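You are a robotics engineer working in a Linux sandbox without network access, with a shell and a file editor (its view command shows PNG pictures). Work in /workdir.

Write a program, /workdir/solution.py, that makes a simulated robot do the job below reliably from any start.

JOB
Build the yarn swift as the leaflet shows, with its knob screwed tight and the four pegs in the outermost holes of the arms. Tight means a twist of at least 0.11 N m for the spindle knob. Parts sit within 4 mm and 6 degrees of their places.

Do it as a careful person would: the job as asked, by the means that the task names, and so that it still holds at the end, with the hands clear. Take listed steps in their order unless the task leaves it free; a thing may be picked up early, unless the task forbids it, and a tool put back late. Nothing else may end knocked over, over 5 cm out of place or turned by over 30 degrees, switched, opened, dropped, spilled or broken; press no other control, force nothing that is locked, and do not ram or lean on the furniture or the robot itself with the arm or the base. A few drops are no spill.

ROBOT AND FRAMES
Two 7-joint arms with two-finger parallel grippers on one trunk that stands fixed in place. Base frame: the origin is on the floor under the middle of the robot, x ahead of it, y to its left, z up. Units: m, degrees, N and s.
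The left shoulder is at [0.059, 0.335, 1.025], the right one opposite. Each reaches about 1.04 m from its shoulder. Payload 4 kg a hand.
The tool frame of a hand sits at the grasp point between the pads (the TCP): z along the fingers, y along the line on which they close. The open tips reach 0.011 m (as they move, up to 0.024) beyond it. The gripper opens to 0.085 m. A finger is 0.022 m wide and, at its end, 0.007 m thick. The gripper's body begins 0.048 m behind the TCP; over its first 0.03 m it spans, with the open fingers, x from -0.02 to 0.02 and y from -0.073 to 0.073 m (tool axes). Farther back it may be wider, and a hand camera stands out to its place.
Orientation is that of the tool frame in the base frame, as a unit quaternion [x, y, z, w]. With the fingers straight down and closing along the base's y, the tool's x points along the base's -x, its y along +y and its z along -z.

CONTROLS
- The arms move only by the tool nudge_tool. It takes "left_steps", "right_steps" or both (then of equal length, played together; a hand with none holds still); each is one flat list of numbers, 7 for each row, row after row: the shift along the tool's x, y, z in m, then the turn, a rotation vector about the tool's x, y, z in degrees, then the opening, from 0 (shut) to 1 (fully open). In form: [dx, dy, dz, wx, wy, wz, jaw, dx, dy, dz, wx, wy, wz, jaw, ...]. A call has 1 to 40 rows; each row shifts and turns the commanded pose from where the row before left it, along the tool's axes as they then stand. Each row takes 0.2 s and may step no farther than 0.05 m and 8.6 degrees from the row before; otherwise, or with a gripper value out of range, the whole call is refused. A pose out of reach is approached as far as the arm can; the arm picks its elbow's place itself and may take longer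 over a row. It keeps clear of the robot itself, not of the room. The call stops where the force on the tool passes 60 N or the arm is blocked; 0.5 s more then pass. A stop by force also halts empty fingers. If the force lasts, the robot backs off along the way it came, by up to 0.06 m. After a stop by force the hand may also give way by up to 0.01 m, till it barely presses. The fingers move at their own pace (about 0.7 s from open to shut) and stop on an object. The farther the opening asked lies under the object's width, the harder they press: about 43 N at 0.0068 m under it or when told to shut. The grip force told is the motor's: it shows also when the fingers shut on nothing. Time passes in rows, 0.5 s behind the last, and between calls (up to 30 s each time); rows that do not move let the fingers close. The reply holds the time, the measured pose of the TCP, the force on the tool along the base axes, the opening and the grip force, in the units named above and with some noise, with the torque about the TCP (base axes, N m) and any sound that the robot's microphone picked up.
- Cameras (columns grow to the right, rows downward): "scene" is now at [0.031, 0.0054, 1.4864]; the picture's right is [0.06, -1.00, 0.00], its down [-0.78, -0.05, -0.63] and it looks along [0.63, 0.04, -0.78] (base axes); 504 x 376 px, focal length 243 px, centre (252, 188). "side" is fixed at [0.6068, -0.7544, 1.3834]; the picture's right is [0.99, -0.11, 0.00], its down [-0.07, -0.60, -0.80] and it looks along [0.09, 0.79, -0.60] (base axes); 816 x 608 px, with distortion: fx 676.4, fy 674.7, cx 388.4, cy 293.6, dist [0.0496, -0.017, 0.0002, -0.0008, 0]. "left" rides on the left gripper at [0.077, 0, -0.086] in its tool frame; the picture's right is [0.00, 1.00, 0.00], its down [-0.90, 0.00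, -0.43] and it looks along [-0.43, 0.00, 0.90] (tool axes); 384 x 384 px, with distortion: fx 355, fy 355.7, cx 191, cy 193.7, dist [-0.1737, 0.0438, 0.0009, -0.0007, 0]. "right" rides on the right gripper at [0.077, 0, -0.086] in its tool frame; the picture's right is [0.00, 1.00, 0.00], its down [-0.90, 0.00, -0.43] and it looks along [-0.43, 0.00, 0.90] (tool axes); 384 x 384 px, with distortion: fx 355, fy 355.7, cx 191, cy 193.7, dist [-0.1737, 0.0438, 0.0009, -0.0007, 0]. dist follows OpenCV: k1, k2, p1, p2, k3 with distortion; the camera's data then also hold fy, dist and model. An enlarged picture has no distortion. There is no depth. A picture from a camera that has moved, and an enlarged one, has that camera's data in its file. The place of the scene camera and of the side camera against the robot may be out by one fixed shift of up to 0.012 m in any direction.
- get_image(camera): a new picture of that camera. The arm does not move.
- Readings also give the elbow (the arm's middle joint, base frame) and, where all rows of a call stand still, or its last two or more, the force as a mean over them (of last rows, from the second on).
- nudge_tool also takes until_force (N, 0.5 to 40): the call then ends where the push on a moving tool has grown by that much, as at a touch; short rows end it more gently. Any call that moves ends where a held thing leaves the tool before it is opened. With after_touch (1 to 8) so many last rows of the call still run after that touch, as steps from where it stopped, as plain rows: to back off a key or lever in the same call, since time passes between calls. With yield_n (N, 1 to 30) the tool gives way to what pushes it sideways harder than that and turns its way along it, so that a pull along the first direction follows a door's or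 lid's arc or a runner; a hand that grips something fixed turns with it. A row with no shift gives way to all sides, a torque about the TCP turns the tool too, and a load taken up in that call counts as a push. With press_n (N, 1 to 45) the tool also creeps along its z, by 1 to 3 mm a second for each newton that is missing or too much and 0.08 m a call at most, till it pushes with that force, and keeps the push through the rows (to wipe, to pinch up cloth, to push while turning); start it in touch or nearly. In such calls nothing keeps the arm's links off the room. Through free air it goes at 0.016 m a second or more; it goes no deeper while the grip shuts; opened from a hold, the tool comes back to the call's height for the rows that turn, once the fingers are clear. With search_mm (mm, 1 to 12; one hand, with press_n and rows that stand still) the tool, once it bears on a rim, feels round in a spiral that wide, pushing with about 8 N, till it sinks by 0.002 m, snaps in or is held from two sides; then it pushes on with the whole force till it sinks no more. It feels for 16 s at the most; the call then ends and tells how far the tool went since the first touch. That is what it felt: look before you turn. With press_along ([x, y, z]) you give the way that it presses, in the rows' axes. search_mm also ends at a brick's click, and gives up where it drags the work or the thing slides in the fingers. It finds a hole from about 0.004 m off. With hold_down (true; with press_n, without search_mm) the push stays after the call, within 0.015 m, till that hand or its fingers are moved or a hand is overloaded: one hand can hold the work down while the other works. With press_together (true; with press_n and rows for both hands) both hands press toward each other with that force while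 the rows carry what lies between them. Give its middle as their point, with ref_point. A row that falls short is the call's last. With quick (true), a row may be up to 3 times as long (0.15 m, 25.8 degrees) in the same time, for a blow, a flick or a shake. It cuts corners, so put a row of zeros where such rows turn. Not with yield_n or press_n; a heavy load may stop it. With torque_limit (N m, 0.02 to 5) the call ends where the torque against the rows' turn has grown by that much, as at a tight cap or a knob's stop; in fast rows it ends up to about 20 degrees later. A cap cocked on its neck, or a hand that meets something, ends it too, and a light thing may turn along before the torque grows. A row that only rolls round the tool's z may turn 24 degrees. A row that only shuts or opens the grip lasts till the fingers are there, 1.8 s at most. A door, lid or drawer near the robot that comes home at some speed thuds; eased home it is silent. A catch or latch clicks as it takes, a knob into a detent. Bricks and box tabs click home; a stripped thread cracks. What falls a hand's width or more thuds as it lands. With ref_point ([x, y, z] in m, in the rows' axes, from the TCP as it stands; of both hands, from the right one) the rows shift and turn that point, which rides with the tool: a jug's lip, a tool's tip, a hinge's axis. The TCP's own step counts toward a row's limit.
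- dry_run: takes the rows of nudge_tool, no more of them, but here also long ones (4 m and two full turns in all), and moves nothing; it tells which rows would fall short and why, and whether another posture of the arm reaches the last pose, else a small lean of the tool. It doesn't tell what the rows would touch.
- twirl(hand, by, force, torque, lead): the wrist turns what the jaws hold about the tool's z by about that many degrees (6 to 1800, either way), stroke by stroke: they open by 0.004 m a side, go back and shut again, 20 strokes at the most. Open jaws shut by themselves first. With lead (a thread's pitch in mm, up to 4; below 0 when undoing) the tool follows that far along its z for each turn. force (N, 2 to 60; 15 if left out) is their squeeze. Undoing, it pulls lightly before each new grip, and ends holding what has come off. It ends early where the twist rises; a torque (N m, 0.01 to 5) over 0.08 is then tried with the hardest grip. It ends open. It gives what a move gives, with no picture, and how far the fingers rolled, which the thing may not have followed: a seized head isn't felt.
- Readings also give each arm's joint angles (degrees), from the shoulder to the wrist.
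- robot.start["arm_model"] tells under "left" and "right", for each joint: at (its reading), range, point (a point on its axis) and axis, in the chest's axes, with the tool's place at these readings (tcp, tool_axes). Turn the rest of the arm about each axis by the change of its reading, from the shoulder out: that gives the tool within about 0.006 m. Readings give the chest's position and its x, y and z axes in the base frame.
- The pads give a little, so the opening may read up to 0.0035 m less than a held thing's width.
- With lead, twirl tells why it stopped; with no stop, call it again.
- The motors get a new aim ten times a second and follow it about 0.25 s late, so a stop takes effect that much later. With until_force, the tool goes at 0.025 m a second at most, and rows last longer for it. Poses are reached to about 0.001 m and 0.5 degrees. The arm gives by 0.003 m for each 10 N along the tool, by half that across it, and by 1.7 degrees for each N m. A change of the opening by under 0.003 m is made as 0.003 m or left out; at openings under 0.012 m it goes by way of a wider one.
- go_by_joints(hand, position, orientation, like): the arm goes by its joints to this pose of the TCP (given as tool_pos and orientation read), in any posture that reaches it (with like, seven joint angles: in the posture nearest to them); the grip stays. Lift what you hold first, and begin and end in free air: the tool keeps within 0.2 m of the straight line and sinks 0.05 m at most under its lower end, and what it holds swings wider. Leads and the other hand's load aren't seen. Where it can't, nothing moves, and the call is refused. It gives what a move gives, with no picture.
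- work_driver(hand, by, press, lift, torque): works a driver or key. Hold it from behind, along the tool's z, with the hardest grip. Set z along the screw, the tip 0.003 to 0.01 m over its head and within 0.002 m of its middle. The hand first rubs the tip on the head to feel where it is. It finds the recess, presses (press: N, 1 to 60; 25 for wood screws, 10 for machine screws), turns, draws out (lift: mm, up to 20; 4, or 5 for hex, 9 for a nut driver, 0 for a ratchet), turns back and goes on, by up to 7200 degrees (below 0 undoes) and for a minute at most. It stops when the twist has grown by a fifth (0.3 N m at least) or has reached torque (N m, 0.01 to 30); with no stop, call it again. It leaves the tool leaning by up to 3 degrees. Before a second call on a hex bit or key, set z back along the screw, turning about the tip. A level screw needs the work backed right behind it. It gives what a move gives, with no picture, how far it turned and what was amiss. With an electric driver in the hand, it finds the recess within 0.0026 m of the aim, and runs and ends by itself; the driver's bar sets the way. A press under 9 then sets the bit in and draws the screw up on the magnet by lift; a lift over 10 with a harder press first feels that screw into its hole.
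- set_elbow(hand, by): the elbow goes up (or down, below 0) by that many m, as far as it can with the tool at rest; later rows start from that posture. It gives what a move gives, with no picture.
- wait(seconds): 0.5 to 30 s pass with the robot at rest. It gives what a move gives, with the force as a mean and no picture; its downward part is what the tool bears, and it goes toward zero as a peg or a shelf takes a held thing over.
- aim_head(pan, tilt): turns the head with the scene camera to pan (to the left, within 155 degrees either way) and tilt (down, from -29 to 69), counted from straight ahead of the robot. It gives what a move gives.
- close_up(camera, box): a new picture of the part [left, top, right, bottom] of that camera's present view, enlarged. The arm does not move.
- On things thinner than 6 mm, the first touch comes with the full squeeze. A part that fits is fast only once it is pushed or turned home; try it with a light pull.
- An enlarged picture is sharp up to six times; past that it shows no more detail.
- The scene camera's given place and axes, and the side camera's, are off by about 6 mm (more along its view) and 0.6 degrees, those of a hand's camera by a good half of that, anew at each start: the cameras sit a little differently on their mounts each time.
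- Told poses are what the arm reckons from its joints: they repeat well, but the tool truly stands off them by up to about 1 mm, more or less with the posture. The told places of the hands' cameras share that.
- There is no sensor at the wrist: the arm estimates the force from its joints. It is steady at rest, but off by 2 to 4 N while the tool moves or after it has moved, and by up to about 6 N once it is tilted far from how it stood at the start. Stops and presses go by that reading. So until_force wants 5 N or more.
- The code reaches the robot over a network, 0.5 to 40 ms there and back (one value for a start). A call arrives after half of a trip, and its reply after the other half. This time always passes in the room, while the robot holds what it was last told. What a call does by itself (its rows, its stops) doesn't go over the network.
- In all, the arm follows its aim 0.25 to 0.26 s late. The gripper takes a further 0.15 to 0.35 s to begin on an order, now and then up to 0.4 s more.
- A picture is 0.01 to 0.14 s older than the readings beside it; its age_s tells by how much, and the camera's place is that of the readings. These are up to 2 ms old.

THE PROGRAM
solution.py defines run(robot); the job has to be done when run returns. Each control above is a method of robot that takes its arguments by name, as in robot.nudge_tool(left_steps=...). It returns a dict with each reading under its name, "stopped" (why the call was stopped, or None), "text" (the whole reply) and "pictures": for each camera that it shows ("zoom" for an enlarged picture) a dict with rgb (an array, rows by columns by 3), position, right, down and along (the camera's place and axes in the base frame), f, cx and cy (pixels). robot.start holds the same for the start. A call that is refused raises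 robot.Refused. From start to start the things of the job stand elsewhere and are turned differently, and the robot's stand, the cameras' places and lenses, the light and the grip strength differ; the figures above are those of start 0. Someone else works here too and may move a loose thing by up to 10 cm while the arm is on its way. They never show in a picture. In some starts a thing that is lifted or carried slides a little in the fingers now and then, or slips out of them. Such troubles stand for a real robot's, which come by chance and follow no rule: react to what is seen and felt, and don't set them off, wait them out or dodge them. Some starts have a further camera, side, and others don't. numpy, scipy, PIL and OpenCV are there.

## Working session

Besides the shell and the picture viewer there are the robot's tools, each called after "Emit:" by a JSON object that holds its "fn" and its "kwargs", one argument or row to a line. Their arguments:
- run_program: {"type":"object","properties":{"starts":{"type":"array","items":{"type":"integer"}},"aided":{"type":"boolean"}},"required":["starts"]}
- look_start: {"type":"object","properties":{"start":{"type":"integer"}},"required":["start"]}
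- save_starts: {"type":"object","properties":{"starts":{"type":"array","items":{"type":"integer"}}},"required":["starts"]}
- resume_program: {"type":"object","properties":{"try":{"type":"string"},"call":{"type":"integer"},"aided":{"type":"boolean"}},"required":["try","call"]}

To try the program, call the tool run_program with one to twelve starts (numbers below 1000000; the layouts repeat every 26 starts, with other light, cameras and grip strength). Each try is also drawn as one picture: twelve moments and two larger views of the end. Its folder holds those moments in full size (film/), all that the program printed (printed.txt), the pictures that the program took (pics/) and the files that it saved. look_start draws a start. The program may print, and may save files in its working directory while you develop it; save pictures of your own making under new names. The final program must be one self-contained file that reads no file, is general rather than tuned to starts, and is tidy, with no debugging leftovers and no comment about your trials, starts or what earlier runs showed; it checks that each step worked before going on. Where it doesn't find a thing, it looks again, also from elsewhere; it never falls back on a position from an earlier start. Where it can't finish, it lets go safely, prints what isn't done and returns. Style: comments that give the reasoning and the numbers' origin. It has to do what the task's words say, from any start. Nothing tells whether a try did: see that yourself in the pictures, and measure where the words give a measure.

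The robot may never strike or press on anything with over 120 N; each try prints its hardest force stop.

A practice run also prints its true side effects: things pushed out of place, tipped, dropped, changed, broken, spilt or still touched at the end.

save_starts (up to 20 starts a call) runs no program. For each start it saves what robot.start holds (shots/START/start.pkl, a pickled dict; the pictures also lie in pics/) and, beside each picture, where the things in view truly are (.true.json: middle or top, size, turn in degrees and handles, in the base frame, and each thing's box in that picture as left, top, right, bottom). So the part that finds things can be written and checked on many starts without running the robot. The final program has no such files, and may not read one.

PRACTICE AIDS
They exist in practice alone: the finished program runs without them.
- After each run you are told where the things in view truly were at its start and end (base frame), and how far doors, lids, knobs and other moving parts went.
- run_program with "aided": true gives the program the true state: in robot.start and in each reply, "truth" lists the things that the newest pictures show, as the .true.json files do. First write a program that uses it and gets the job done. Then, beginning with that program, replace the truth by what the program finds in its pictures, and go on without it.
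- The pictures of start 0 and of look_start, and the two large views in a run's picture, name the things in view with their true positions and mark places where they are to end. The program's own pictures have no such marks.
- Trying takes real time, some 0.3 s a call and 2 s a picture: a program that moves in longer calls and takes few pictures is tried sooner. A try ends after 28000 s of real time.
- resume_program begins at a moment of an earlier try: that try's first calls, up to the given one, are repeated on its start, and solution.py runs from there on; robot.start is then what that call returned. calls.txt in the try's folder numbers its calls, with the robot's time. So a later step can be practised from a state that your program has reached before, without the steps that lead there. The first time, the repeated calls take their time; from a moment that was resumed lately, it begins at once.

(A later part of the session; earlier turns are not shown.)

View /workdir/pics/m.png

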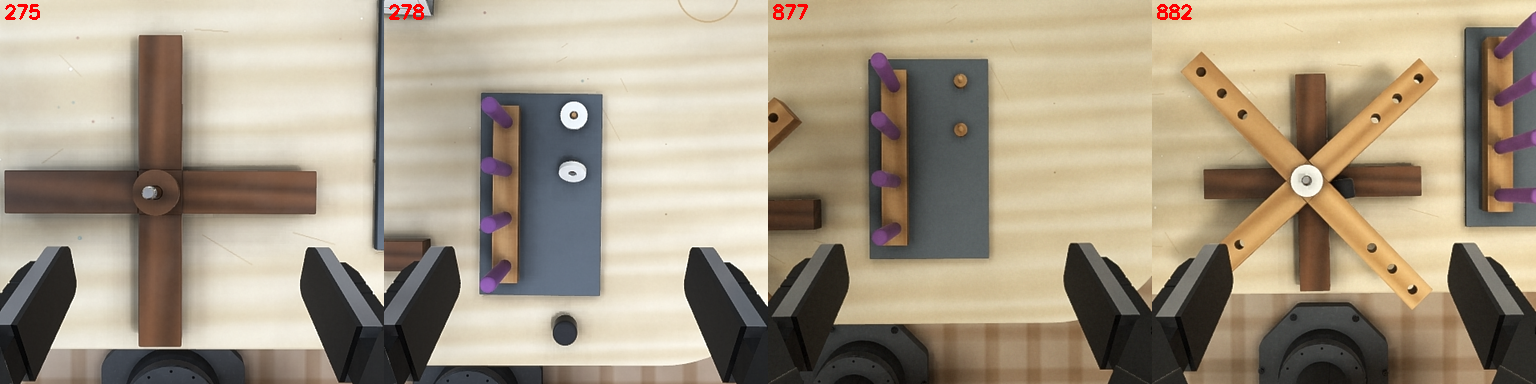

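```bash
cd /workdir && wc -l src/*.py solution.py && cat dev/build.sh && ls dev
```

```text
   337 src/a_parts.py
   300 src/b_vision.py
   198 src/c_hand.py
   138 src/d_table.py
   405 src/e_handler.py
   368 src/f_builder.py
  1746 solution.py
  3492 total
#!/bin/bash
cd /workdir; cat src/[a-z]_*.py > dev/sol.py
if [ -n "$1" ]; then cat dev/sol.py "$@" > solution.py; else cp dev/sol.py solution.py; fi
build.sh
calls.py
cfg.py
d.sh
data.py
dbg.py
drop.py
e1.py
e2.py
e3.py
e4.py
e5.py
e6.py
e7.py
e8.py
e9.py
ed.py
h1.py
h2.py
h3.py
last.sh
lay.py
lib0.py
mk.sh
mont.py
mount.pkl
mount2.pkl
mount3.pkl
mount4.pkl
pegs.py
rec.pkl
rec2.pkl
replay.py
res.py
rnd.py
show.py
sol.py
src_v1
src_v2
src_v3
src_v4
t1.py
t10.py
t11.py
t12.py
t13.py
t14.py
t2.py
t3.py
t3b.py
t4.py
t5.py
t6.py
t7.py
t8.py
t9.py
u1.py
u2.py
u3.py
u4.py
u5.py
u6.py
u7.py
v0.py
v0b.py
v1.py
v2.py
v3.py
v4.py
v5.py
v6.py
viz.py
x1.py
x2.py
x3.py
x4.py
x5.py
x6.py
```

```bash
cd /workdir && cat src/a_parts.py
```

```text
"""Builds the yarn swift in the order of its leaflet.

Spindle foot, cross foot, spacer, washer, arm with its notch up, arm with its notch down, washer,
knob, four pegs. Every part goes through the same round: find it by its colour from above, fit a
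model of its edges to closer pictures, grip it where the hand has room, measure how it lies in the
fingers, and measure its place on the swift with the same camera, so that the camera's errors
cancel. Lengths are in metres and angles in degrees.
"""
import functools
import itertools

import cv2
import numpy as np
from scipy.spatial.transform import Rotation

X, Y, Z = np.eye(3)
TABLE = 0.74    # the height of the table top, measured by touch
BOARD = 0.006    # thickness of the two boards that the parts are laid out on


class Trouble(Exception):
    """A step did not work out; it may be tried again."""


class FellShort(Trouble):
    """An arm has come to the end of a joint's range on its way."""


# ---------------------------------------------------------------------------------- geometry

def turn(vector):
    return Rotation.from_rotvec(vector, degrees=True).as_matrix()


def turn_vector(matrix):
    return Rotation.from_matrix(matrix).as_rotvec(degrees=True)


def norm(vectors):
    return np.linalg.norm(vectors, axis=-1)


def unit(vectors):
    return vectors / (norm(vectors)[..., None] + 1e-12)


def wrap(angle, period):
    return (angle + period / 2) % period - period / 2


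def bearing(vector):
    return np.degrees(np.arctan2(vector[1], vector[0]))


def heading(angle):
    return turn(angle * Z) @ X


def between(a, b):
    """The shortest turn that takes direction a to direction b."""
    axis = np.cross(a, b)
    return turn(unit(axis) * np.degrees(np.arctan2(norm(axis), a @ b)))


def tool_axes(azimuth, lean):
    """Fingers down, the camera's side facing azimuth, the fingertips leaning that way by lean."""
    return turn(azimuth * Z) @ turn(-lean * Y) @ np.diag([1.0, -1.0, -1.0])


class Pose:
    """A place p and axes R (as columns)."""

    def __init__(self, p, R=np.eye(3)):
        self.p, self.R = np.array(p, float), R

    def __mul__(self, other):
        return Pose(self.outer(other.p), self.R @ other.R)

    def inverse(self):
        return Pose(-self.p @ self.R, self.R.T)

    def outer(self, points):
        return np.asarray(points) @ self.R.T + self.p

    def inner(self, points):
        return (np.asarray(points) - self.p) @ self.R

    def shifted(self, by):
        return Pose(self.p + by, self.R)

    def turned(self, matrix, about):
        return Pose(about + matrix @ (self.p - about), matrix @ self.R)


def blend(a, b, share):
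    """The pose part of the way from a to b."""
    return Pose(a.p + share * (b.p - a.p), a.R @ turn(share * turn_vector(a.R.T @ b.R)))


def lattice(low, high, pitch):
    axes = [np.linspace(a, b, int(np.ceil((b - a) / pitch)) + 1) for a, b in zip(low, high)]
    return np.stack(np.meshgrid(*axes, indexing='ij'), -1).reshape(-1, len(axes))


# ------------------------------------------------------------------------------ edge models
# An edge sample is a row: point (3), tangent (3), whether it shows (0 or 1), and which side is
# the brighter one (+1 or -1, or 0 where that depends on the background).

def line(a, b, count, shows=True, side=0):
    a, b = np.array(a, float), np.array(b, float)
    points = a + (np.arange(count)[:, None] + 0.5) / count * (b - a)
    return np.column_stack([points, np.tile([*unit(b - a), shows, side], (count, 1))])


def spokes(count):
    angles = (np.arange(count) + 0.5) * 2 * np.pi / count
    return np.column_stack([np.cos(angles), np.sin(angles), np.zeros(count)])


def circle(centre, radius, count, shows=True):
    out = spokes(count)
    return np.column_stack([centre + radius * out, np.cross(Z, out), np.ones(count) * shows,
                            np.zeros(count)])


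def rim(eye, height, up, radius, fillet, count):
    """The rim at the upper (up = 1) or lower end of a cylinder round the z axis.

    A sharp rim shows unless both of its faces look away. A rounded one shows only as an outline,
    which lies one fillet radius off the fillet's centre line, square to the line of sight.
    """
    out = spokes(count)
    edges = circle((height - up * fillet) * Z, radius - fillet, count)
    sight = eye - edges[:, :3]
    cap, wall = up * sight[:, 2] > 0, (sight * out).sum(1) > fillet
    edges[:, 6] = cap != wall if fillet else cap | wall
    across = unit(np.cross(edges[:, 3:6], sight))
    edges[:, :3] += fillet * across * np.sign(across @ (up * Z) + (across * out).sum(1))[:, None]
    return edges


def bore(eye, x, low, high, radius, count):
    """Both mouths of a hole along z; the far one as far as it shows through the near one."""
    near, far = (high, low) if eye[2] > low else (low, high)
    mouth, back = circle([x, 0, near], radius, count), circle([x, 0, far], radius, count)
    through = back[:, :3] + (eye - back[:, :3]) * (near - far) / (eye[2] - far)
    back[:, 6] = norm(through[:, :2] - [x, 0]) < radius
    mouth[:, 6] = not low < eye[2] < high
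    return np.vstack([mouth, back])


def flanks(eye, low, high, radius, count):
    """The two straight outlines of a cylinder round the z axis."""
    distance = max(norm(eye[:2]), radius)
    half = np.degrees(np.arccos(radius / distance))
    feet = [radius * heading(bearing(eye) + s * half) for s in (1, -1)]
    return np.vstack([line(f + low * Z, f + high * Z, count, half > 20) for f in feet])


def placed(edges, pose):
    return np.column_stack([pose.outer(edges[:, :3]), edges[:, 3:6] @ pose.R.T, edges[:, 6:]])


# ------------------------------------------------------------------------------------ parts
# The sizes are those of the kit, measured in close pictures and by the gripper's opening.

class Bar:
    """A wooden bar: x along it, z toward the open side of the half lap in its middle."""
    tenon = 0.0

    def __init__(self, name, colour, length, width, height, holes=()):
        self.name, self.colour, self.holes = name, colour, holes
        self.length, self.width, self.height = length, width, height
        self.half = np.array([length, width, height]) / 2
        self.body = lattice(-self.half, self.half, 0.006)

    def edges(self, eye):
        a, b, c = self.half
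        up = 1 if eye[2] > 0 else -1
        edges = []
        for s in (1, -1):
            # Where a side face is in sight, the outline is that face's far edge.
            level = -up if s * eye[1] > b else up
            for end in (1, -1):
                edges.append(line([end * (b + 0.002), s * b, level * c],
                                  [end * (a - 0.002), s * b, level * c], int(a / 0.005)))
            middle = min(level * c, 0)
            edges.append(line([0.003 - b, s * b, middle], [b - 0.003, s * b, middle], 6))
            level = -up if s * eye[0] > a else up
            edges.append(line([s * a, 0.003 - b, level * c], [s * a, b - 0.003, level * c], 10))
            # The lap's shoulder, or the seam behind it: both are darker toward the middle.
            lap = s * (b + 0.0005)
            edges.append(line([lap, 0.003 - b, up * c], [lap, b - 0.003, up * c], 10 + 4 * up,
                              side=-s * up))
        for x in self.holes:    # a peg's hole of 10 mm, or the spindle's of 9.4 mm in the lap
            edges.append(bore(eye, x, -c, c, 0.005, 16) if x else bore(eye, x, -c, 0, 0.0047, 32))
        return np.vstack(edges)


class Round:
    """A turned part: z along its axis, upward as it is built in."""

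    def __init__(self, name, colour, width, height, bore=0.0, fillet=0.0, tenon=0.0):
        self.name, self.colour, self.width, self.height = name, colour, width, height
        self.bore, self.fillet, self.tenon = bore, fillet, tenon
        self.half = np.array([width, width, height]) / 2
        levels = lattice([-height / 2], [height / 2], 0.006) * Z
        disc = np.vstack([spokes(20), spokes(8) / 2, 0 * Z]) * width / 2
        self.body = (levels[:, None] + disc).reshape(-1, 3)

    def edges(self, eye):
        radius, _, c = self.half
        edges = [rim(eye, c, 1, radius, self.fillet, 48), rim(eye, -c, -1, radius, 0, 48),
                 flanks(eye, -c, c - self.fillet, radius, int(self.height / 0.004))]
        if self.bore:    # its mouths are chamfered by 0.6 mm
            edges += [bore(eye, 0, 0.0006 - c, c - 0.0006, self.bore, 20),
                      circle(np.sign(eye[2]) * c * Z, self.bore + 0.0006, 20, abs(eye[2]) > c)]
        if self.tenon:    # from steeply above, the shoulder hides it
            edges.append(flanks(eye, 0.002 - c - self.tenon, -c - 0.004, 0.0045, 12))
            edges[-1][:, 6] *= eye[2] < 0.8 * norm(eye[:2])
        return np.vstack(edges)


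class Tip:
    """The spindle's end: a flat of 6.2 mm, chamfered out to the 8 mm thread."""

    @staticmethod
    def edges(eye):
        return np.vstack([circle(0 * Z, 0.0031, 32), rim(eye, -0.002, 1, 0.004, 0.0002, 32)])


FOOT = Bar('spindle foot', 'dark wood', 0.26, 0.036, 0.024)
CROSS = Bar('cross foot', 'dark wood', 0.26, 0.036, 0.024, holes=(0,))
ARM = Bar('arm', 'light wood', 0.34, 0.030, 0.018,
          holes=(0, 0.095, -0.095, 0.125, -0.125, 0.155, -0.155))
RACK = Bar('peg rack', 'light wood', 0.21, 0.030, 0.017)
UNSEEN = Bar('whatever a fingertip has met', None, 0.022, 0.007, 0.002)
SPACER = Round('spacer', 'dark wood', 0.034, 0.030, bore=0.0046)
WASHER = Round('washer', 'white', 0.032, 0.006, bore=0.0046)
KNOB = Round('knob', 'black', 0.030, 0.022, fillet=0.004)
PEG = Round('peg', 'purple', 0.016, 0.0755, fillet=0.0025, tenon=0.0145)
SPINDLE = 0.086    # the spindle's tip over the middle of its foot
KIT = {FOOT: 1, CROSS: 1, ARM: 2, SPACER: 1, WASHER: 2, KNOB: 1, PEG: 4}
FOOT.body = np.vstack([FOOT.body, lattice([-0.003, -0.003, 0], [0.003, 0.003, SPINDLE], 0.006)])
PEG.body = np.vstack([PEG.body, lattice([-0.003, -0.003, -0.052], [0.003, 0.003, -0.041], 0.006)])


class Part:
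    """A part as last seen. Its trust is the share of its edges that the picture bore out."""

    def __init__(self, kind, pose, trust=1.0):
        self.kind, self.pose, self.trust = kind, pose, trust

    @property
    def points(self):
        return self.pose.outer(self.kind.body)

    @property
    def yaw(self):
        return bearing(self.pose.R[:, 0])

    @property
    def flipped(self):
        return isinstance(self.kind, Bar) and self.pose.R[2, 2] < 0

    @property
    def tilt(self):
        return np.degrees(np.arccos(min(abs(self.pose.R[2, 2]), 1)))

    def levelled(self):
        """The same, standing or lying level if it is within the error of measuring from that."""
        axis = self.pose.R[:, 2]
        level = between(axis, unit(axis * (Z if self.tilt < 45 else X + Y)))
        slight = norm(turn_vector(level)) < min(6, np.degrees(0.003 / self.kind.half.max()))
        return Part(self.kind, self.pose.turned(level, self.pose.p), self.trust) if slight else self


# ---------------------------------------------------------------------------------- gripper

CAMERA = Pose([0.077, 0, -0.086], turn(-25.5 * Y) @ turn(90 * Z))    # as stated, in the tool frame
WIDEST = 0.085
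LET_GO = 0.016    # by how much the fingers open to let go of a part


def reach(opening):
    """How far the fingertips stand out beyond the TCP. They swing on links of 57 mm."""
    return 0.024 - 0.0572 + np.sqrt(0.0572 ** 2 - (opening / 2 - 0.006) ** 2)


def finger_boxes(opening):
    """Pad, its backing and the links of both fingers, as (low corner, high corner)."""
    w, e = opening / 2, reach(opening)
    one = np.array([[[-0.011, w, e - 0.0375], [0.011, w + 0.007, e]],
                    [[-0.011, w + 0.004, e - 0.0375], [0.011, w + 0.014, e - 0.009]],
                    [[-0.02, w, e - 0.075], [0.02, w + 0.031, e - 0.036]]])
    return np.vstack([one, np.sort(one * [1, -1, 1], axis=1)])


# The gripper's body, the wrist with the box on its back, and the camera.
BODY_BOXES = np.array([[[-0.02, -0.073, -0.078], [0.02, 0.073, -0.048]],
                       [[-0.04, -0.066, -0.10], [0.04, 0.066, -0.07]],
                       [[-0.065, -0.05, -0.30], [0.06, 0.05, -0.10]],
                       [[0.05, -0.024, -0.125], [0.10, 0.024, -0.075]]])


def gripper_boxes(*openings):
    return np.vstack([*map(finger_boxes, openings), BODY_BOXES])


def lowest(tool, boxes):
    """The height of the lowest corner of boxes that ride on the tool."""
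    return tool.p[2] + (boxes * tool.R[2]).min(1).sum(1).min()


def clearance(frame, boxes, points):
    """How near boxes that ride on a frame come to the points."""
    q = frame.inner(points)
    q = q[norm(q - q.clip(boxes.min((0, 1)), boxes.max((0, 1)))) < 0.03]
    return norm(q - q.clip(boxes[:, :1], boxes[:, 1:])).min(initial=0.03)


def pad_edges(opening):
    """What the hand's own camera sees of the pads: the grey side of each, and its far outline."""
    e = reach(opening)
    root, tip = e - 0.0375, e - 0.0037    # the rounded corners hide the last 3.7 mm
    edges = []
    for s in (1, -1):
        face, inner, outer = s * (opening / 2 + np.array([0, 0.00155, 0.0066]))
        a, b = inner + s * 0.0008, outer - s * 0.0008
        edges += [line([0.011, inner, e - 0.007], [0.011, inner, root + 0.002], 20, side=s),
                  line([0.011, outer, e - 0.02], [0.011, outer, root + 0.004], 10, side=-s),
                  line([0.011, a, tip], [0.011, b, tip], 12),
                  line([0.011, a, root], [0.011, b, root], 8, side=s),
                  line([-0.011, face, e - 0.007], [-0.011, face, root + 0.001], 20, side=-s),
                  line([-0.011, face + s * 0.0005, root], [-0.011, face + s * 0.003, root], 8,
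                       side=-s)]
    return np.vstack(edges)
```

```bash
cd /workdir && cat src/b_vision.py
```

```text
# ----------------------------------------------------------------------------------- vision

# Colours as (log G, log R/G, log B/G) less those of the table top in the same picture, which
# takes out exposure and colour cast. They are medians over many pictures; second entries are the
# same surface in shade. Brightness scatters four to five times as much as hue.
COLOURS = [('table', (0, 0, 0)), ('table', (-0.45, 0, 0)),
           ('floor', (-0.45, 0.11, 0.03)),
           ('light wood', (-0.25, 0.17, -0.23)), ('light wood', (-0.55, 0.2, -0.28)),
           ('dark wood', (-1.0, 0.27, -0.14)), ('dark wood', (-1.45, 0.22, -0.08)),
           ('white', (0.15, -0.07, 0.13)), ('white', (-0.15, -0.07, 0.13)),
           ('purple', (-0.85, 0.39, 0.7)), ('purple', (-1.4, 0.33, 0.6)),
           ('board', (-0.85, -0.13, 0.21)),
           ('black', (-1.4, -0.07, 0.19))]
COLOUR_SCATTER = np.array([0.22, 0.045, 0.06])
# Nearer than this is the robot's own base; farther, the leaflet, whose pictures pass for any part but a peg.
NEAREST, FARTHEST = 0.49, 0.88


class View:
    """An undistorted picture from a hand's camera, with that camera's place."""

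    def __init__(self, picture, tool, mount, opening, held=None):
        self.rgb = picture['rgb'].astype(np.float32)
        self.focal = picture['f']
        self.centre = np.array([picture['cx'], picture['cy']]) - 0.5
        self.size = np.array(self.rgb.shape[1::-1])
        self.tool, self.camera, self.opening, self.held = tool, tool * mount, opening, held
        self.labels = self.white = None
        self.screens = []    # further parts that are known to stand in the way of the eye

    def project(self, points):
        q = self.camera.inner(points)
        return self.focal * q[..., :2] / np.maximum(q[..., 2:], 1e-3) + self.centre

    def framed(self, points, margin=3):
        pixels = self.project(points)
        return ((pixels > margin) & (pixels < self.size - 1 - margin)).all(-1)

    def shows(self, part):
        return np.mean(self.framed(part.points) & ~self.hidden(part.points)) > 0.9

    def overlaps(self, part, other):
        """Whether the middle of part lies on other in this picture."""
        return norm(self.project(other.points) - self.project(part.pose.p)).min() < 6

    def hidden(self, points, by_held=True):
        """Which points lie behind the fingers, behind what they hold or behind a screen."""
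        blocks = [(self.tool, low - 0.0005, high + 0.0005)
                  for low, high in finger_boxes(self.opening)]
        blocks += [(part.pose, -part.kind.half, part.kind.half) for part in self.screens]
        if self.held and by_held:
            half = self.held.kind.half + 0.001
            blocks.append((self.tool * self.held.pose, -half, half))
        result = np.zeros(len(points), bool)
        for frame, low, high in blocks:
            eye = frame.inner(self.camera.p)
            sight = frame.inner(points) - eye + 1e-9
            a, b = (low - eye) / sight, (high - eye) / sight
            enters, leaves = np.minimum(a, b).max(1), np.maximum(a, b).min(1)
            result |= (enters < np.minimum(leaves, 1)) & (leaves > 0)
        return result

    def mask(self, colour):
        """The pixels that show the given colour; for None, those not covered by the fingers."""
        if self.labels is None:
            grid = np.indices(self.rgb.shape[:2]).reshape(2, -1).T[:, ::-1]
            rays = np.column_stack([(grid - self.centre) / self.focal, np.ones(len(grid))])
            free = ~self.hidden(self.camera.outer(rays)).reshape(self.rgb.shape[:2])
            self.free = cv2.erode(free.astype(np.uint8), np.ones((5, 5))) > 0
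            red, green, blue = np.log(cv2.GaussianBlur(self.rgb, (0, 0), 0.7) + 4).transpose(2, 0, 1)
            tone = np.dstack([green, red - green, blue - green])
            if self.white is None:    # from high above, the table makes up most of the brighter half
                self.white = np.median(tone[self.free & (green > np.median(green[self.free]))], 0)
            self.labels = np.argmin([norm((tone - self.white - c) / COLOUR_SCATTER) for _, c in COLOURS], 0)
        wanted = np.array([colour in (name, None) for name, _ in COLOURS])
        return (wanted[self.labels] & self.free).astype(np.float32)

    def coloured(self, part):
        """The share of a part's place in this picture that has the part's colour."""
        points = part.points[self.framed(part.points) & ~self.hidden(part.points)]
        column, row = np.rint(self.project(points)).astype(int).T
        return self.mask(part.kind.colour)[row, column].sum() / max(len(points), 1)

    def from_above(self, image, plane, pitch, shape):
        """Resamples an image of this view onto a grid that starts at the origin of plane."""
        local = self.camera.inverse() * plane
        lens = np.array([[self.focal, 0, self.centre[0]], [0, self.focal, self.centre[1]], Z])
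        warp = lens @ np.column_stack([local.R[:, :2] * pitch, local.p])
        return cv2.warpPerspective(image, warp, shape, flags=cv2.INTER_LINEAR | cv2.WARP_INVERSE_MAP)

    def across(self, edges, span):
        """Edge strength along each sample's normal, in half pixels from -span to span."""
        pixels = self.project(edges[:, :3])
        along = unit(self.project(edges[:, :3] + 1e-4 * edges[:, 3:6]) - pixels)
        normal = along[:, ::-1] * [1, -1]
        steps = np.arange(-span - 1, span + 1.1, 0.5)
        profile = 0
        for aside in (-1.5, 0, 1.5):
            q = np.float32((pixels + aside * along)[:, None] + steps[:, None] * normal[:, None])
            profile += cv2.remap(self.rgb, q[..., 0], q[..., 1], cv2.INTER_CUBIC,
                                 borderMode=cv2.BORDER_REPLICATE) / 3
        change = profile[:, 4:] - profile[:, :-4]
        level = (profile[:, 4:] + profile[:, :-4]).mean(2) / 2
        side = edges[:, 7:]
        strength = np.where(side == 0, norm(change) / np.sqrt(3), change.mean(2) * side).clip(0)
        return pixels, normal, strength, strength / (level + 20)


def fit(views, model, scatter, usable):
    """Fits a model's edges to pictures.

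    model(x, view) gives the edge samples for the parameters x, which are expected within about
    scatter of zero; usable(points, view) tells which samples are in sight. Returns x and the
    support: the share of samples that end on a clear edge.
    """
    scatter = np.array(scatter, float)
    random = np.random.default_rng(0)
    u = np.zeros(len(scatter))    # x in units of scatter
    for search in (1.0, 0.25, 0, 0):
        samples, slopes, slack = [], [], []
        for view in views:
            edges = model(u * scatter, view)
            keep = (edges[:, 6] > 0) & view.framed(edges[:, :3]) & usable(edges[:, :3], view)
            if keep.any():
                pixels, normal, *_ = view.across(edges[keep], 0)
                moved = [view.project(model(u * scatter + step, view)[keep, :3]) - pixels
                         for step in 0.01 * np.diag(scatter)]
                # A sample that jumps has changed over from one edge to another, and tells nothing.
                slopes.append(100 * ((np.array(moved) * normal).sum(2) * (norm(moved) < 1)).T)
                samples.append((view, edges[keep]))
                # Rims are polygons and corners a little rounded: 0.25 mm of slack, or a pixel.
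                slack.append(np.maximum(1, 0.00025 * view.focal / norm(edges[keep, :3] - view.camera.p)))
        if sum(map(len, slack)) < 16:
            return u * scatter, 0.0
        slopes, slack = np.vstack(slopes), np.concatenate(slack)
        sway = np.percentile(norm(slopes), 80)
        span = int(np.clip(3 * search * sway, 3 * slack.max() + 1, 80))
        strength, contrast = map(np.vstack, zip(*[v.across(e, span)[2:] for v, e in samples]))
        step = best_step(contrast, slopes, u, search, sway, random) if search else 0 * u
        offsets, clear = nearest_edges(strength, contrast, slopes @ step, slack)
        for _ in range(6):    # least squares in which stray edges lose their weight
            weight = clear * (2 / slack / (1 + (1.5 * (offsets - slopes @ step) / slack) ** 2)) ** 2
            step = np.linalg.solve(slopes.T * weight @ slopes + np.eye(len(u)),
                                   slopes.T @ (weight * offsets) - u)
        u = u + step
    return u * scatter, np.mean((abs(offsets - slopes @ step) < slack) & (clear > 0.25))


def best_step(contrast, slopes, u, search, sway, random):
    """A random search, from coarse to fine, for the step that puts most samples on edges."""
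    count, width = contrast.shape
    best = np.zeros((1, len(u)))
    for spread in search * 1.3 * 0.45 ** np.arange(5):
        score = cv2.GaussianBlur(np.float32(contrast.clip(0, 0.25)), (0, 1),
                                 max(1.5, 0.3 * spread * sway))
        score = np.pad(score / (score.max() + 1e-6), ((0, 0), (1, 1)))
        tries = best[random.integers(len(best), size=1200)]
        tries = np.vstack([best, tries + spread * random.standard_normal(tries.shape)])
        columns = np.rint(2 * tries @ slopes.T + (width + 1) / 2).astype(int).clip(0, width + 1)
        merit = score[np.arange(count), columns].mean(1) - 0.004 * ((u + tries) ** 2).sum(1)
        best = tries[np.argsort(-merit)[:20]]
    return best[0]


def nearest_edges(strength, contrast, expected, slack):
    """For each sample, where the strong edge next to its expected offset lies, and how clear."""
    rows, last = np.arange(len(strength)), strength.shape[1] - 1
    offsets = (np.arange(last + 1) - last / 2) / 2
    peaks = np.zeros_like(strength)
    peaks[:, 1:-1] = strength[:, 1:-1] * (strength[:, 1:-1] >= np.maximum(strength[:, :-2], strength[:, 2:]))
    near = np.exp(-0.5 * ((offsets - expected[:, None]) / (1.5 * slack[:, None])) ** 2)
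    at = (peaks * near).argmax(1).clip(1, last - 1)
    a, b, c = (strength[rows, at + i] for i in (-1, 0, 1))
    fraction = ((c - a) / np.maximum(2 * b - a - c, 1e-6)).clip(-1, 1) / 4
    return offsets[at] + fraction, (contrast[rows, at] / 0.15).clip(0, 1) ** 2


def fit_part(views, part, shift, tilt, frame=np.eye(3), pivot=None, held=False):
    """A part's pose made exact. It may have been out by shift along the axes of frame, and by tilt
    round them at the pivot. A held part's pose is in the tool frame."""
    def pose(x):
        about = part.pose.p if pivot is None else pivot
        return part.pose.turned(turn(frame @ x[3:]), about).shifted(frame @ x[:3])

    def model(x, view):
        place = view.tool * pose(x) if held else pose(x)
        return placed(part.kind.edges(place.inner(view.camera.p)), place)

    scatter = np.concatenate([np.ones(3) * shift, np.ones(3) * tilt])
    x, support = fit(views, model, scatter, lambda points, view: ~view.hidden(points, not held))
    return Part(part.kind, pose(x), support)


def refit(views, part, shift=0.003):
    """Fits a part that is at rest, and keeps a bar that lies flat so."""
    tilt = 0.01 if isinstance(part.kind, Bar) and part.tilt < 0.1 else 2
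    return fit_part(views, part, shift, [tilt, tilt, 1.5])


def settle(views, part):
    """Fits a part that may have been dropped or pushed about: it may lean on something, lie on its
    side, or lie higher than the table, which is nearer along the line of sight."""
    best = refit(views, part, 0.004)
    if best.trust > 0.75 and part.tilt < 45:
        return best
    postures = [part.pose.R]
    if part.kind is PEG and part.tilt > 45:
        postures.append(part.pose.R @ turn(180 * X))
    elif part.kind in (SPACER, WASHER, KNOB):
        postures += [turn(tilt * way) for tilt, count in ((20, 6), (50, 12), (90, 12)) for way in spokes(count)]
    sight = between(Z, unit(views[0].camera.p - part.pose.p))
    for axes in postures:
        rough = fit_part(views, Part(part.kind, Pose(part.pose.p, axes)), [0.004, 0.004, 0.015], 6, sight)
        best = max(best, rough, key=lambda found: found.trust + 0.05 * (found.tilt < 6))
    sunk = max(TABLE - best.points[:, 2].min(), 0)    # depth is what one picture tells worst
    return Part(part.kind, best.pose.shifted(sight[:, 2] * sunk / sight[2, 2]), best.trust)


def fit_mount(views):
    """Where the camera truly sits on the hand, from how the finger pads look to it.

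    It may be some 3 mm and 0.3 degrees off its stated place, and each opening 0.2 mm off its reading.
    """
    def mount(x):
        return Pose(CAMERA.p + x[:3], turn(x[3:6]) @ CAMERA.R)

    def model(x, view):
        pads = pad_edges(view.opening + x[6 + views.index(view)])
        return placed(pads, view.camera * mount(x).inverse())

    x, support = fit(views, model, [0.003] * 3 + [0.3] * 3 + [0.0002] * len(views),
                     lambda points, view: True)
    return mount(x), support


def patches(view, colour, heights, length, width, yaws):
    """Centres and yaws of footprints of one size that have this colour at all the heights."""
    pitch = min(0.003, width / 8)
    count = int(0.66 / pitch)
    inner = (round(length / pitch) | 1, round(width / pitch) | 1)
    outer = (inner[0] + 6, inner[1] + 6)
    share = np.prod(inner) / np.prod(outer)
    image = np.dstack([view.mask(colour), view.mask(None)])
    found = []
    for yaw in yaws:
        plane = Pose(view.camera.p * (X + Y), turn(yaw * Z)) * Pose(-pitch * count / 2 * (X + Y))
        plan = np.min([view.from_above(image, plane.shifted(h * Z), pitch, (count, count))
                       for h in heights], 0)
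        inside, whole = cv2.blur(plan, inner), cv2.blur(plan, outer)
        around = (whole[..., 0] - share * inside[..., 0]) / (1 - share)
        # Filled with the colour and with little of it around; what is out of sight counts half.
        score = (inside[..., 0] + (1 - inside[..., 1]) / 2 - around) * (inside[..., 1] > 0.6)
        rows, columns = np.nonzero((score > 0.5) & (score >= cv2.dilate(score, np.ones((7, 7)))))
        found += [(score[r, c], plane.outer([c * pitch, r * pitch, 0]), yaw)
                  for r, c in zip(rows, columns)]
    kept = []
    for _, centre, yaw in sorted(found, key=lambda f: -f[0]):
        room = np.array([length, width]) * 0.75
        if not any((abs(Pose(c, turn(y * Z)).inner(centre)[:2]) < room).all() for c, y in kept):
            kept.append((centre, yaw))
    return kept


def find_bars(view, choices, enlarge):
    """The bars whose laps a view from high above shows. Which of the choices (kind, roll) each one is
    shows only in an enlarged picture: the feet differ by the spindle's tip, the arms by their laps."""
    model = choices[0][0]
    found = []
    for centre, yaw in patches(view, model.colour, (TABLE + 0.008, TABLE + model.height),
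                               model.length, model.width, range(0, 180, 3)):
        guess = Pose(centre + (TABLE + 0.004 + model.height / 2) * Z, turn(yaw * Z))
        marks = guess.outer([-0.04 * X, 0.04 * X, SPINDLE * Z * (model is FOOT)])
        if not view.framed(marks, 20).all():
            continue
        lap = enlarge(marks)
        fits = [refit([view, lap], Part(kind, guess * Pose(0 * Z, turn(roll * X))), 0.004)
                for kind, roll in choices]
        if model is FOOT:
            tip = fit_part([lap], Part(Tip, fits[0].pose * Pose(SPINDLE * Z)), 0.0025, 0.01)
            bar = fits[0] if tip.trust > 0.5 else fits[1]
        else:
            bar = max(fits, key=lambda bar: refit([lap], bar, 0.001).trust)
        found.append(bar if bar.trust > 0.6 else settle([view, lap], bar))
    return found


def spot_rounds(view, kind):
    """Rough guesses at the turned parts of one kind that a view from high above shows."""
    # Pegs stand in their rack, washers lie on posts, the others on a board or on the table.
    bottom = TABLE + (0.022 if kind is PEG else 0.014 if kind is WASHER else 0.003)
    side = 0.85 * kind.width    # a square of about the circle's area
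    spots = patches(view, kind.colour, (bottom + 0.003, bottom + kind.height - 0.003), side, side, [0])
    poses = [Pose(centre + (bottom + kind.height / 2) * Z) for centre, _ in spots]
    if kind is PEG:    # only a peg looks quite different when it has fallen over
        lying = patches(view, kind.colour, [TABLE + 0.011], kind.height, kind.width, range(0, 180, 6))
        poses += [Pose(centre + (TABLE + 0.011) * Z, turn(yaw * Z) @ turn(90 * Y)) for centre, yaw in lying]
    return [Part(kind, pose) for pose in poses
            if NEAREST < pose.p[0] and (pose.p[0] < FARTHEST or kind is PEG)]
```

```bash
cd /workdir && cat src/c_hand.py src/d_table.py
```

```text
# ------------------------------------------------------------------------------------ hands

ELBOW_UP = (0, 20, 0, 100, 0, 35, 0)    # joint angles that leave room to both sides of the working pose


class Hand:
    """One arm: its readings, its aim, its camera and what it holds.

    The arm rounds its aim to whole millimetres and half degrees, and rows to 0.1 mm and 0.1
    degrees. So the aim is kept track of here, row by row, and moves end on the millimetre grid.
    """

    def __init__(self, robot, name):
        self.robot, self.name = robot, name
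        self.side = 1 if name == 'left' else -1
        chest = Pose(robot.start['chest position'], np.transpose(robot.start['chest axes']))
        model = robot.start['arm_model'][name]
        shoulder, elbow, wrist = np.array(model['point'])[[1, 3, 5]]
        self.shoulder = chest.outer(shoulder)
        self.upper, self.lower = norm(elbow - shoulder), norm(wrist - elbow)
        self.wrist = -norm(model['tcp'] - wrist) * Z
        self.home = Pose([0.58, self.side * 0.4, TABLE + 0.29], tool_axes(0, 25))
        self.lens = robot.start['pictures'][name]
        self.mount, self.white, self.held, self.jaw = CAMERA, None, None, 1.0
        self.exact = False    # whether the aim is known exactly; a stop blurs it by about 0.1 degrees
        self.read(robot.start)

    def read(self, reply):
        """Takes in a reply. After a stop the arm's aim is the pose that it has reached."""
        def reading(key):
            return np.array(reply[f'{self.name}_{key}'])

        self.pose = Pose(reading('tool_pos'), Rotation.from_quat(reading('orientation')).as_matrix())
        self.opening, self.joints = float(reading('opening')), reading('joint angles')
        self.stopped = reply.get('stopped')
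        self.aim = self.pose
        if self.held and self.opening < self.held.kind.width - 0.004:
            self.held = None
            raise Trouble('it slipped out of the fingers')

    def call(self, control, **arguments):
        try:
            return getattr(self.robot, control)(**arguments)
        except self.robot.Refused as refusal:
            raise Trouble(f'{control} was refused: {refusal}') from None

    def swing(self, goal, like):
        """Goes to a pose by the joints, which also sets the aim exactly. If the arm won't, rows still do."""
        goal = Pose(goal.p.round(3), goal.R)
        try:
            reply = self.call('go_by_joints', hand=self.name, position=goal.p.tolist(), like=list(map(float, like)),
                              orientation=Rotation.from_matrix(goal.R).as_quat().tolist())
        except Trouble:
            return
        self.read(reply)
        if self.stopped:
            raise Trouble(self.stopped)
        self.aim, self.exact = goal, True

    def rows(self, way, step, most_turn):
        """The rows that lead through some poses, each with the aim after it."""
        rows, aim = [], self.aim
        for goal in way:
            begin, goal = aim, Pose(goal.p.round(3), goal.R)
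            angle = norm(turn_vector(begin.R.T @ goal.R))
            count = int(max(norm(goal.p - begin.p) / step, angle / most_turn)) + 1
            for i in range(count):
                change = aim.inverse() * blend(begin, goal, (i + 1) / count)
                shift, roll = change.p.round(4), turn_vector(change.R).round(1)
                aim = aim * Pose(shift, turn(roll))
                rows.append(([*shift, *roll, self.jaw], aim))
        return rows

    def steps(self, rows):
        return {f'{self.name}_steps': [float(value) for row, _ in rows for value in row]}

    def move(self, *way, step=0.035, **options):
        """Goes through some poses and comes to rest. With options, tells whether nothing stopped it."""
        rows, begin = self.rows([*way, way[-1], way[-1]], step, 7), self.aim.p
        for first in range(0, len(rows), 40):
            batch = rows[first:first + 40]
            self.exact, exact = False, self.exact
            self.read(self.call('nudge_tool', **self.steps(batch), **options))
            if self.stopped and options:
                return False
            if self.stopped:
                raise Trouble(self.stopped)
            miss = self.pose.inverse() * batch[-1][1]
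            if norm(miss.p) > 0.008 or norm(turn_vector(miss.R)) > 4:
                raise FellShort(f'the {self.name} hand fell short of its aim')
            self.aim = batch[-1][1]
            self.exact = exact and norm(self.aim.p - begin) < 0.1    # 0.3 degrees of doubt make 0.5 mm
        return True

    def feel(self, goal, step=0.004):
        """Moves till it is there or touches something. The force reading is out by up to 4 N."""
        return self.move(goal, step=step, until_force=6)

    def search(self):
        """Feels round under a light push till what is held sinks, and follows it till it bears again."""
        self.exact = False
        self.read(self.call('nudge_tool', **self.steps([([0] * 7, self.aim)] * 2), press_n=4, search_mm=2,
                            press_along=(-Z @ self.pose.R).tolist()))

    def rise(self, by):
        self.move(self.aim.shifted(by * Z), step=0.02)

    def back_out(self):
        """Lifts a part off the swift slowly: an arm that rocks back with a jerk throws its pegs out."""
        self.move(self.aim.shifted(0.02 * Z), step=0.002)

    def grip(self, opening):
        self.jaw = min(opening / WIDEST, 1.0)
        aim = self.aim
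        self.read(self.call('nudge_tool', **self.steps([([0] * 6 + [self.jaw], aim)])))
        if self.stopped:
            self.exact = False
        else:
            self.aim = aim

    def clamp(self, kind, opening=0.0):
        self.grip(opening)
        if abs(self.opening - kind.width) > 0.003:
            raise Trouble('the fingers did not close on it')

    def let_go(self, kind):
        self.held = None
        self.grip(kind.width + LET_GO)
        self.rise(0.05)

    def twirl(self, **options):
        self.held, self.exact = None, False
        self.read(self.call('twirl', hand=self.name, **options))
        self.jaw = min(self.opening / WIDEST, 1.0)

    def strain(self, tool):
        """How awkward a pose is: 0 when easy, infinite when it or the air just over it is out of reach.
        The wrist bends by 117 degrees at most, and rolls by 175, part of which the arm's own turn uses up.
        The elbow's 145 degrees keep it 0.25 m from the shoulder."""
        span = tool.outer(self.wrist) + 0.04 * Z - self.shoulder
        stretch = norm(span) / (self.upper + self.lower)
        azimuth = abs(bearing(np.cross(Z, tool.R[:, 1])))
        if stretch > 0.98 or norm(span[:2]) < 0.27 or azimuth > 100:
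            return np.inf
        sag = np.arccos((span @ span + self.lower ** 2 - self.upper ** 2) / (2 * norm(span) * self.lower))
        forearm = np.cos(sag) * unit(span) + np.sin(sag) * unit(np.cross(span, np.cross(span, Z)))
        if forearm @ tool.R[:, 2] < np.cos(np.radians(112)):
            return np.inf
        return 30 * max(stretch - 0.9, 0) + azimuth / 90

    def can_reach(self, *way):
        reply = self.call('dry_run', **self.steps(self.rows(way, 1.0, 120)))
        return 'every row is in reach' in reply['text']

    def picture(self, box):
        picture = self.call('close_up', camera=self.name, box=[int(v) for v in box])['pictures']['zoom']
        return View(picture, self.pose, self.mount, self.opening, self.held)

    def look(self, points=None, margin=0.012):
        """A view of everything, or enlarged round some points. Past six times it gains nothing."""
        full = len(self.lens['rgb'])
        if points is None:
            return self.picture([0, 0, full, full])
        q = (self.pose * self.mount).inner(points).reshape(-1, 3)
        flat = (q[:, :2] / q[:, 2:].clip(0.01)).clip(-0.7, 0.7)
        pixels = self.lens['f'] * flat * (1 + self.lens['dist'][0] * norm(flat)[:, None] ** 2)
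        pixels = (pixels + [self.lens['cx'], self.lens['cy']]).clip(0, full)
        size = np.ptp(pixels, axis=0).max() + 2 * margin * self.lens['f'] / q[:, 2].mean()
        size = int(np.clip(size, full / 6, full))
        left, top = ((pixels.min(0) + pixels.max(0) - size) / 2).clip(0, full - size).astype(int)
        return self.picture([left, top, left + size, top + size])

    def calibrate(self):
        """Finds the camera's true place on the hand from the pads at two openings."""
        self.mount, views = CAMERA, []
        for opening in (0.05, 0.02):
            self.grip(opening)
            views.append(self.picture(np.array([1, 2, 5, 6]) * len(self.lens['rgb']) / 6))
        self.grip(WIDEST)
        self.mount, support = fit_mount(views)
        return support > 0.7

    def check_hold(self, *earlier, insist=True):
        """Measures how the held part lies in the fingers. The pads leave it free only to slide
        between them and to turn about the line on which they close. Returns the view."""
        view = self.look(self.pose.outer(self.held.points), 0.008)
        pitch = 1.5 if self.held.kind is WASHER else 4    # a washer's pitch hardly shows from above
        for views, slack in (([view, *earlier], 1), ([view], 1), ([view], 3)):
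            held = fit_part(views, self.held, np.array([2, 0.3, 2]) * slack / 1000,
                            [0.3, pitch * slack, 0.3], pivot=0 * Z, held=True)
            if held.trust > 0.6:
                self.held = held
                return view
        if insist:
            raise Trouble('it does not lie in the fingers as it should')
        return view


# ------------------------------------------------------------------------------------ table

MIDDLE = np.array([0.635, -0.03, TABLE])    # both hands reach this, the right one with upright fingers
LOWER_ARM, TOP = 4, 7    # where the lower arm and the knob come in the list of built parts
SWEEP = ARM.half[0] + 0.02    # the radius that the turning arms need
MAP, MAP_PITCH, MAP_SHAPE = Pose([0.4, -0.7, TABLE]), 0.005, (120, 280)


def cells(points):
    """The rows and columns of the map of the table in which points lie."""
    column, row = np.rint(MAP.inner(points)[:, :2] / MAP_PITCH).astype(int).clip(0, np.subtract(MAP_SHAPE, 1)).T
    return row, column


def distances(points):
    """How far each cell of the map is from the nearest of the points."""
    empty = np.ones(MAP_SHAPE[::-1], np.uint8)
    empty[cells(points)] = 0
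    return MAP_PITCH * cv2.distanceTransform(empty, cv2.DIST_L2, 5)


class Table:
    """What is known of the table: loose parts, built ones, other things in the way, and where it is bare."""

    def __init__(self):
        self.loose, self.built, self.fixtures, self.felt = [], [], [], []
        self.bare = np.zeros(MAP_SHAPE[::-1], np.float32)

    def obstacles(self, but=()):
        """Points on all that is known. The hands come from above, so the air under a thing counts too."""
        parts = self.loose + self.built + self.fixtures + self.felt
        points = np.vstack([np.empty((0, 3))] + [part.points for part in parts if part not in but])
        points = np.vstack([points - drop * Z for drop in (0, 0.025, 0.05, 0.075)])
        return points[points[:, 2] > TABLE]

    @property
    def arms(self):
        return [part for part in self.built if part.kind is ARM]

    @property
    def feet(self):
        return self.built[:2]

    @property
    def skew(self):
        """How far the arms are turned from where the leaflet shows them, halfway between the feet."""
        return wrap(self.arms[0].yaw - self.built[0].yaw - 45, 180)

    def wanted(self, kind):
        return KIT[kind] - sum(part.kind is kind for part in self.built)

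    def take_stock(self, view, enlarge, sought):
        """Brings the list of loose parts up to date, with a closer look at the kind that is sought.

        Of each kind it keeps as many as are still to be built in, the most trusted ones; a part that is
        no longer where it was loses trust.
        """
        def piece_of(part, others):
            return any(view.overlaps(part, other) for other in others
                       if other.kind.colour == part.kind.colour)

        def note(part):
            if part.trust > 0.55 and view.coloured(part) > 0.4 and not piece_of(part, self.built + fresh):
                fresh.append(part.levelled())

        # The table's grain passes for light wood in places; parts of that colour are known anyway.
        wood = view.mask('table') + view.mask('light wood')
        self.bare = np.maximum(self.bare, view.from_above(wood, MAP, MAP_PITCH, MAP_SHAPE))
        fresh = []
        for choices in (((FOOT, 0), (CROSS, 180)), ((ARM, 0), (ARM, 180))):
            if choices := [(kind, roll) for kind, roll in choices if self.wanted(kind)]:
                for bar in find_bars(view, choices, enlarge):
                    note(bar)
        for kind in filter(self.wanted, (SPACER, WASHER, KNOB, PEG)):
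            # Most likely a part is where it was; seen aslant, a standing peg could pass for a lying one.
            for part in self.loose:
                if part.kind is kind and view.shows(part) and refit([view], part, 0.001).trust > 0.7:
                    note(refit([enlarge(part.points) if kind is sought else view], part))
            new = [settle([enlarge(guess.points)], guess) if kind is sought else refit([view], guess)
                   for guess in spot_rounds(view, kind) if not piece_of(guess, self.built + fresh)]
            for part in sorted(new, key=lambda part: -part.trust):
                note(part)
        old = [Part(part.kind, part.pose, part.trust * (0.4 if view.shows(part) else 1))
               for part in self.loose if not piece_of(part, fresh)]
        ranked = sorted(fresh + old, key=lambda part: -part.trust)
        self.loose = [part for kind in KIT
                      for part in [p for p in ranked if p.kind is kind][:self.wanted(kind)]]

    def note_rack(self):
        """The rack is known by the row of pegs that stands in it."""
        pegs = np.array(sorted(part.pose.p.tolist() for part in self.loose if part.kind is PEG))
        if len(pegs) > 1:
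            middle = [*pegs.mean(0)[:2], TABLE + BOARD + RACK.half[2]]
            self.fixtures.append(Part(RACK, Pose(middle, turn(bearing(pegs[-1] - pegs[0]) * Z))))

    def free_spots(self, footprint, radius, but):
        """The spots in easy reach, from the middle outward, where a footprint lies on bare table and 25 mm
        from everything, and nothing tall stands within the radius, once the parts but are gone."""
        things = self.obstacles(but)
        bare = cv2.medianBlur(np.uint8(self.bare > 0.5), 5) > 0
        room = (bare | (distances(np.vstack([part.points for part in but])) < 0.02)) & (distances(things) > 0.025)
        spots = MIDDLE + lattice([-0.09, -0.46, 0], [0.12, 0.52, 0], MAP_PITCH)
        spots = spots[distances(things[things[:, 2] > TABLE + 0.05])[cells(spots)] > radius]
        for offset in footprint:
            spots = spots[room[cells(spots + offset)]]
        return spots[np.argsort(norm(spots - MIDDLE))]

    def better_site(self, first=None):
        """The shift that takes the swift's feet up to 60 mm clear of the loose parts round them, above all
        of the given one, and otherwise keeps the swift in the middle."""
        def merit(shift):
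            way = np.linspace(0.25, 1, 4)[:, None, None] * shift
            gaps = [away[cells((part.points - way).reshape(-1, 3))].mean() * (3 if part is first else 1)
                    for part in near]
            return sum(gaps) - 0.5 * norm(hub + shift - MIDDLE)

        hub = self.built[0].pose.p * (X + Y) + TABLE * Z
        near = [part for part in self.loose if norm(part.pose.p - hub) < SWEEP or part is first]
        soles = np.vstack([foot.points for foot in self.feet])
        away = distances(soles).clip(0, 0.06)
        away[away == 0] = -0.5    # a foot would push the part along
        # A foot may stand out over the table's near edge, as long as the hub keeps 80 mm from it.
        shifts = self.free_spots(soles[soles[:, 0] > hub[0] - 0.06][::7] - hub, SWEEP, self.built + near) - hub
        return max([0 * Z, *shifts[(norm(shifts) < 0.11) & (hub[0] + shifts[:, 0] > NEAREST + 0.09)]], key=merit)

    def move_swift(self, shift, angle=0.0, first=0):
        """Shifts the built parts, and turns them about the spindle from the given one upward."""
        for part in self.built:
            part.pose = part.pose.shifted(shift)
        for part in self.built[first:]:
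            part.pose = part.pose.turned(turn(angle * Z), self.built[0].pose.p)

    def spin_arms(self, expected, found):
        """Takes note that the arms have spun, from where a point on them was expected and found."""
        hub = self.built[0].pose.p
        self.move_swift(0 * Z, wrap(bearing(found - hub) - bearing(expected - hub), 360), LOWER_ARM)
```

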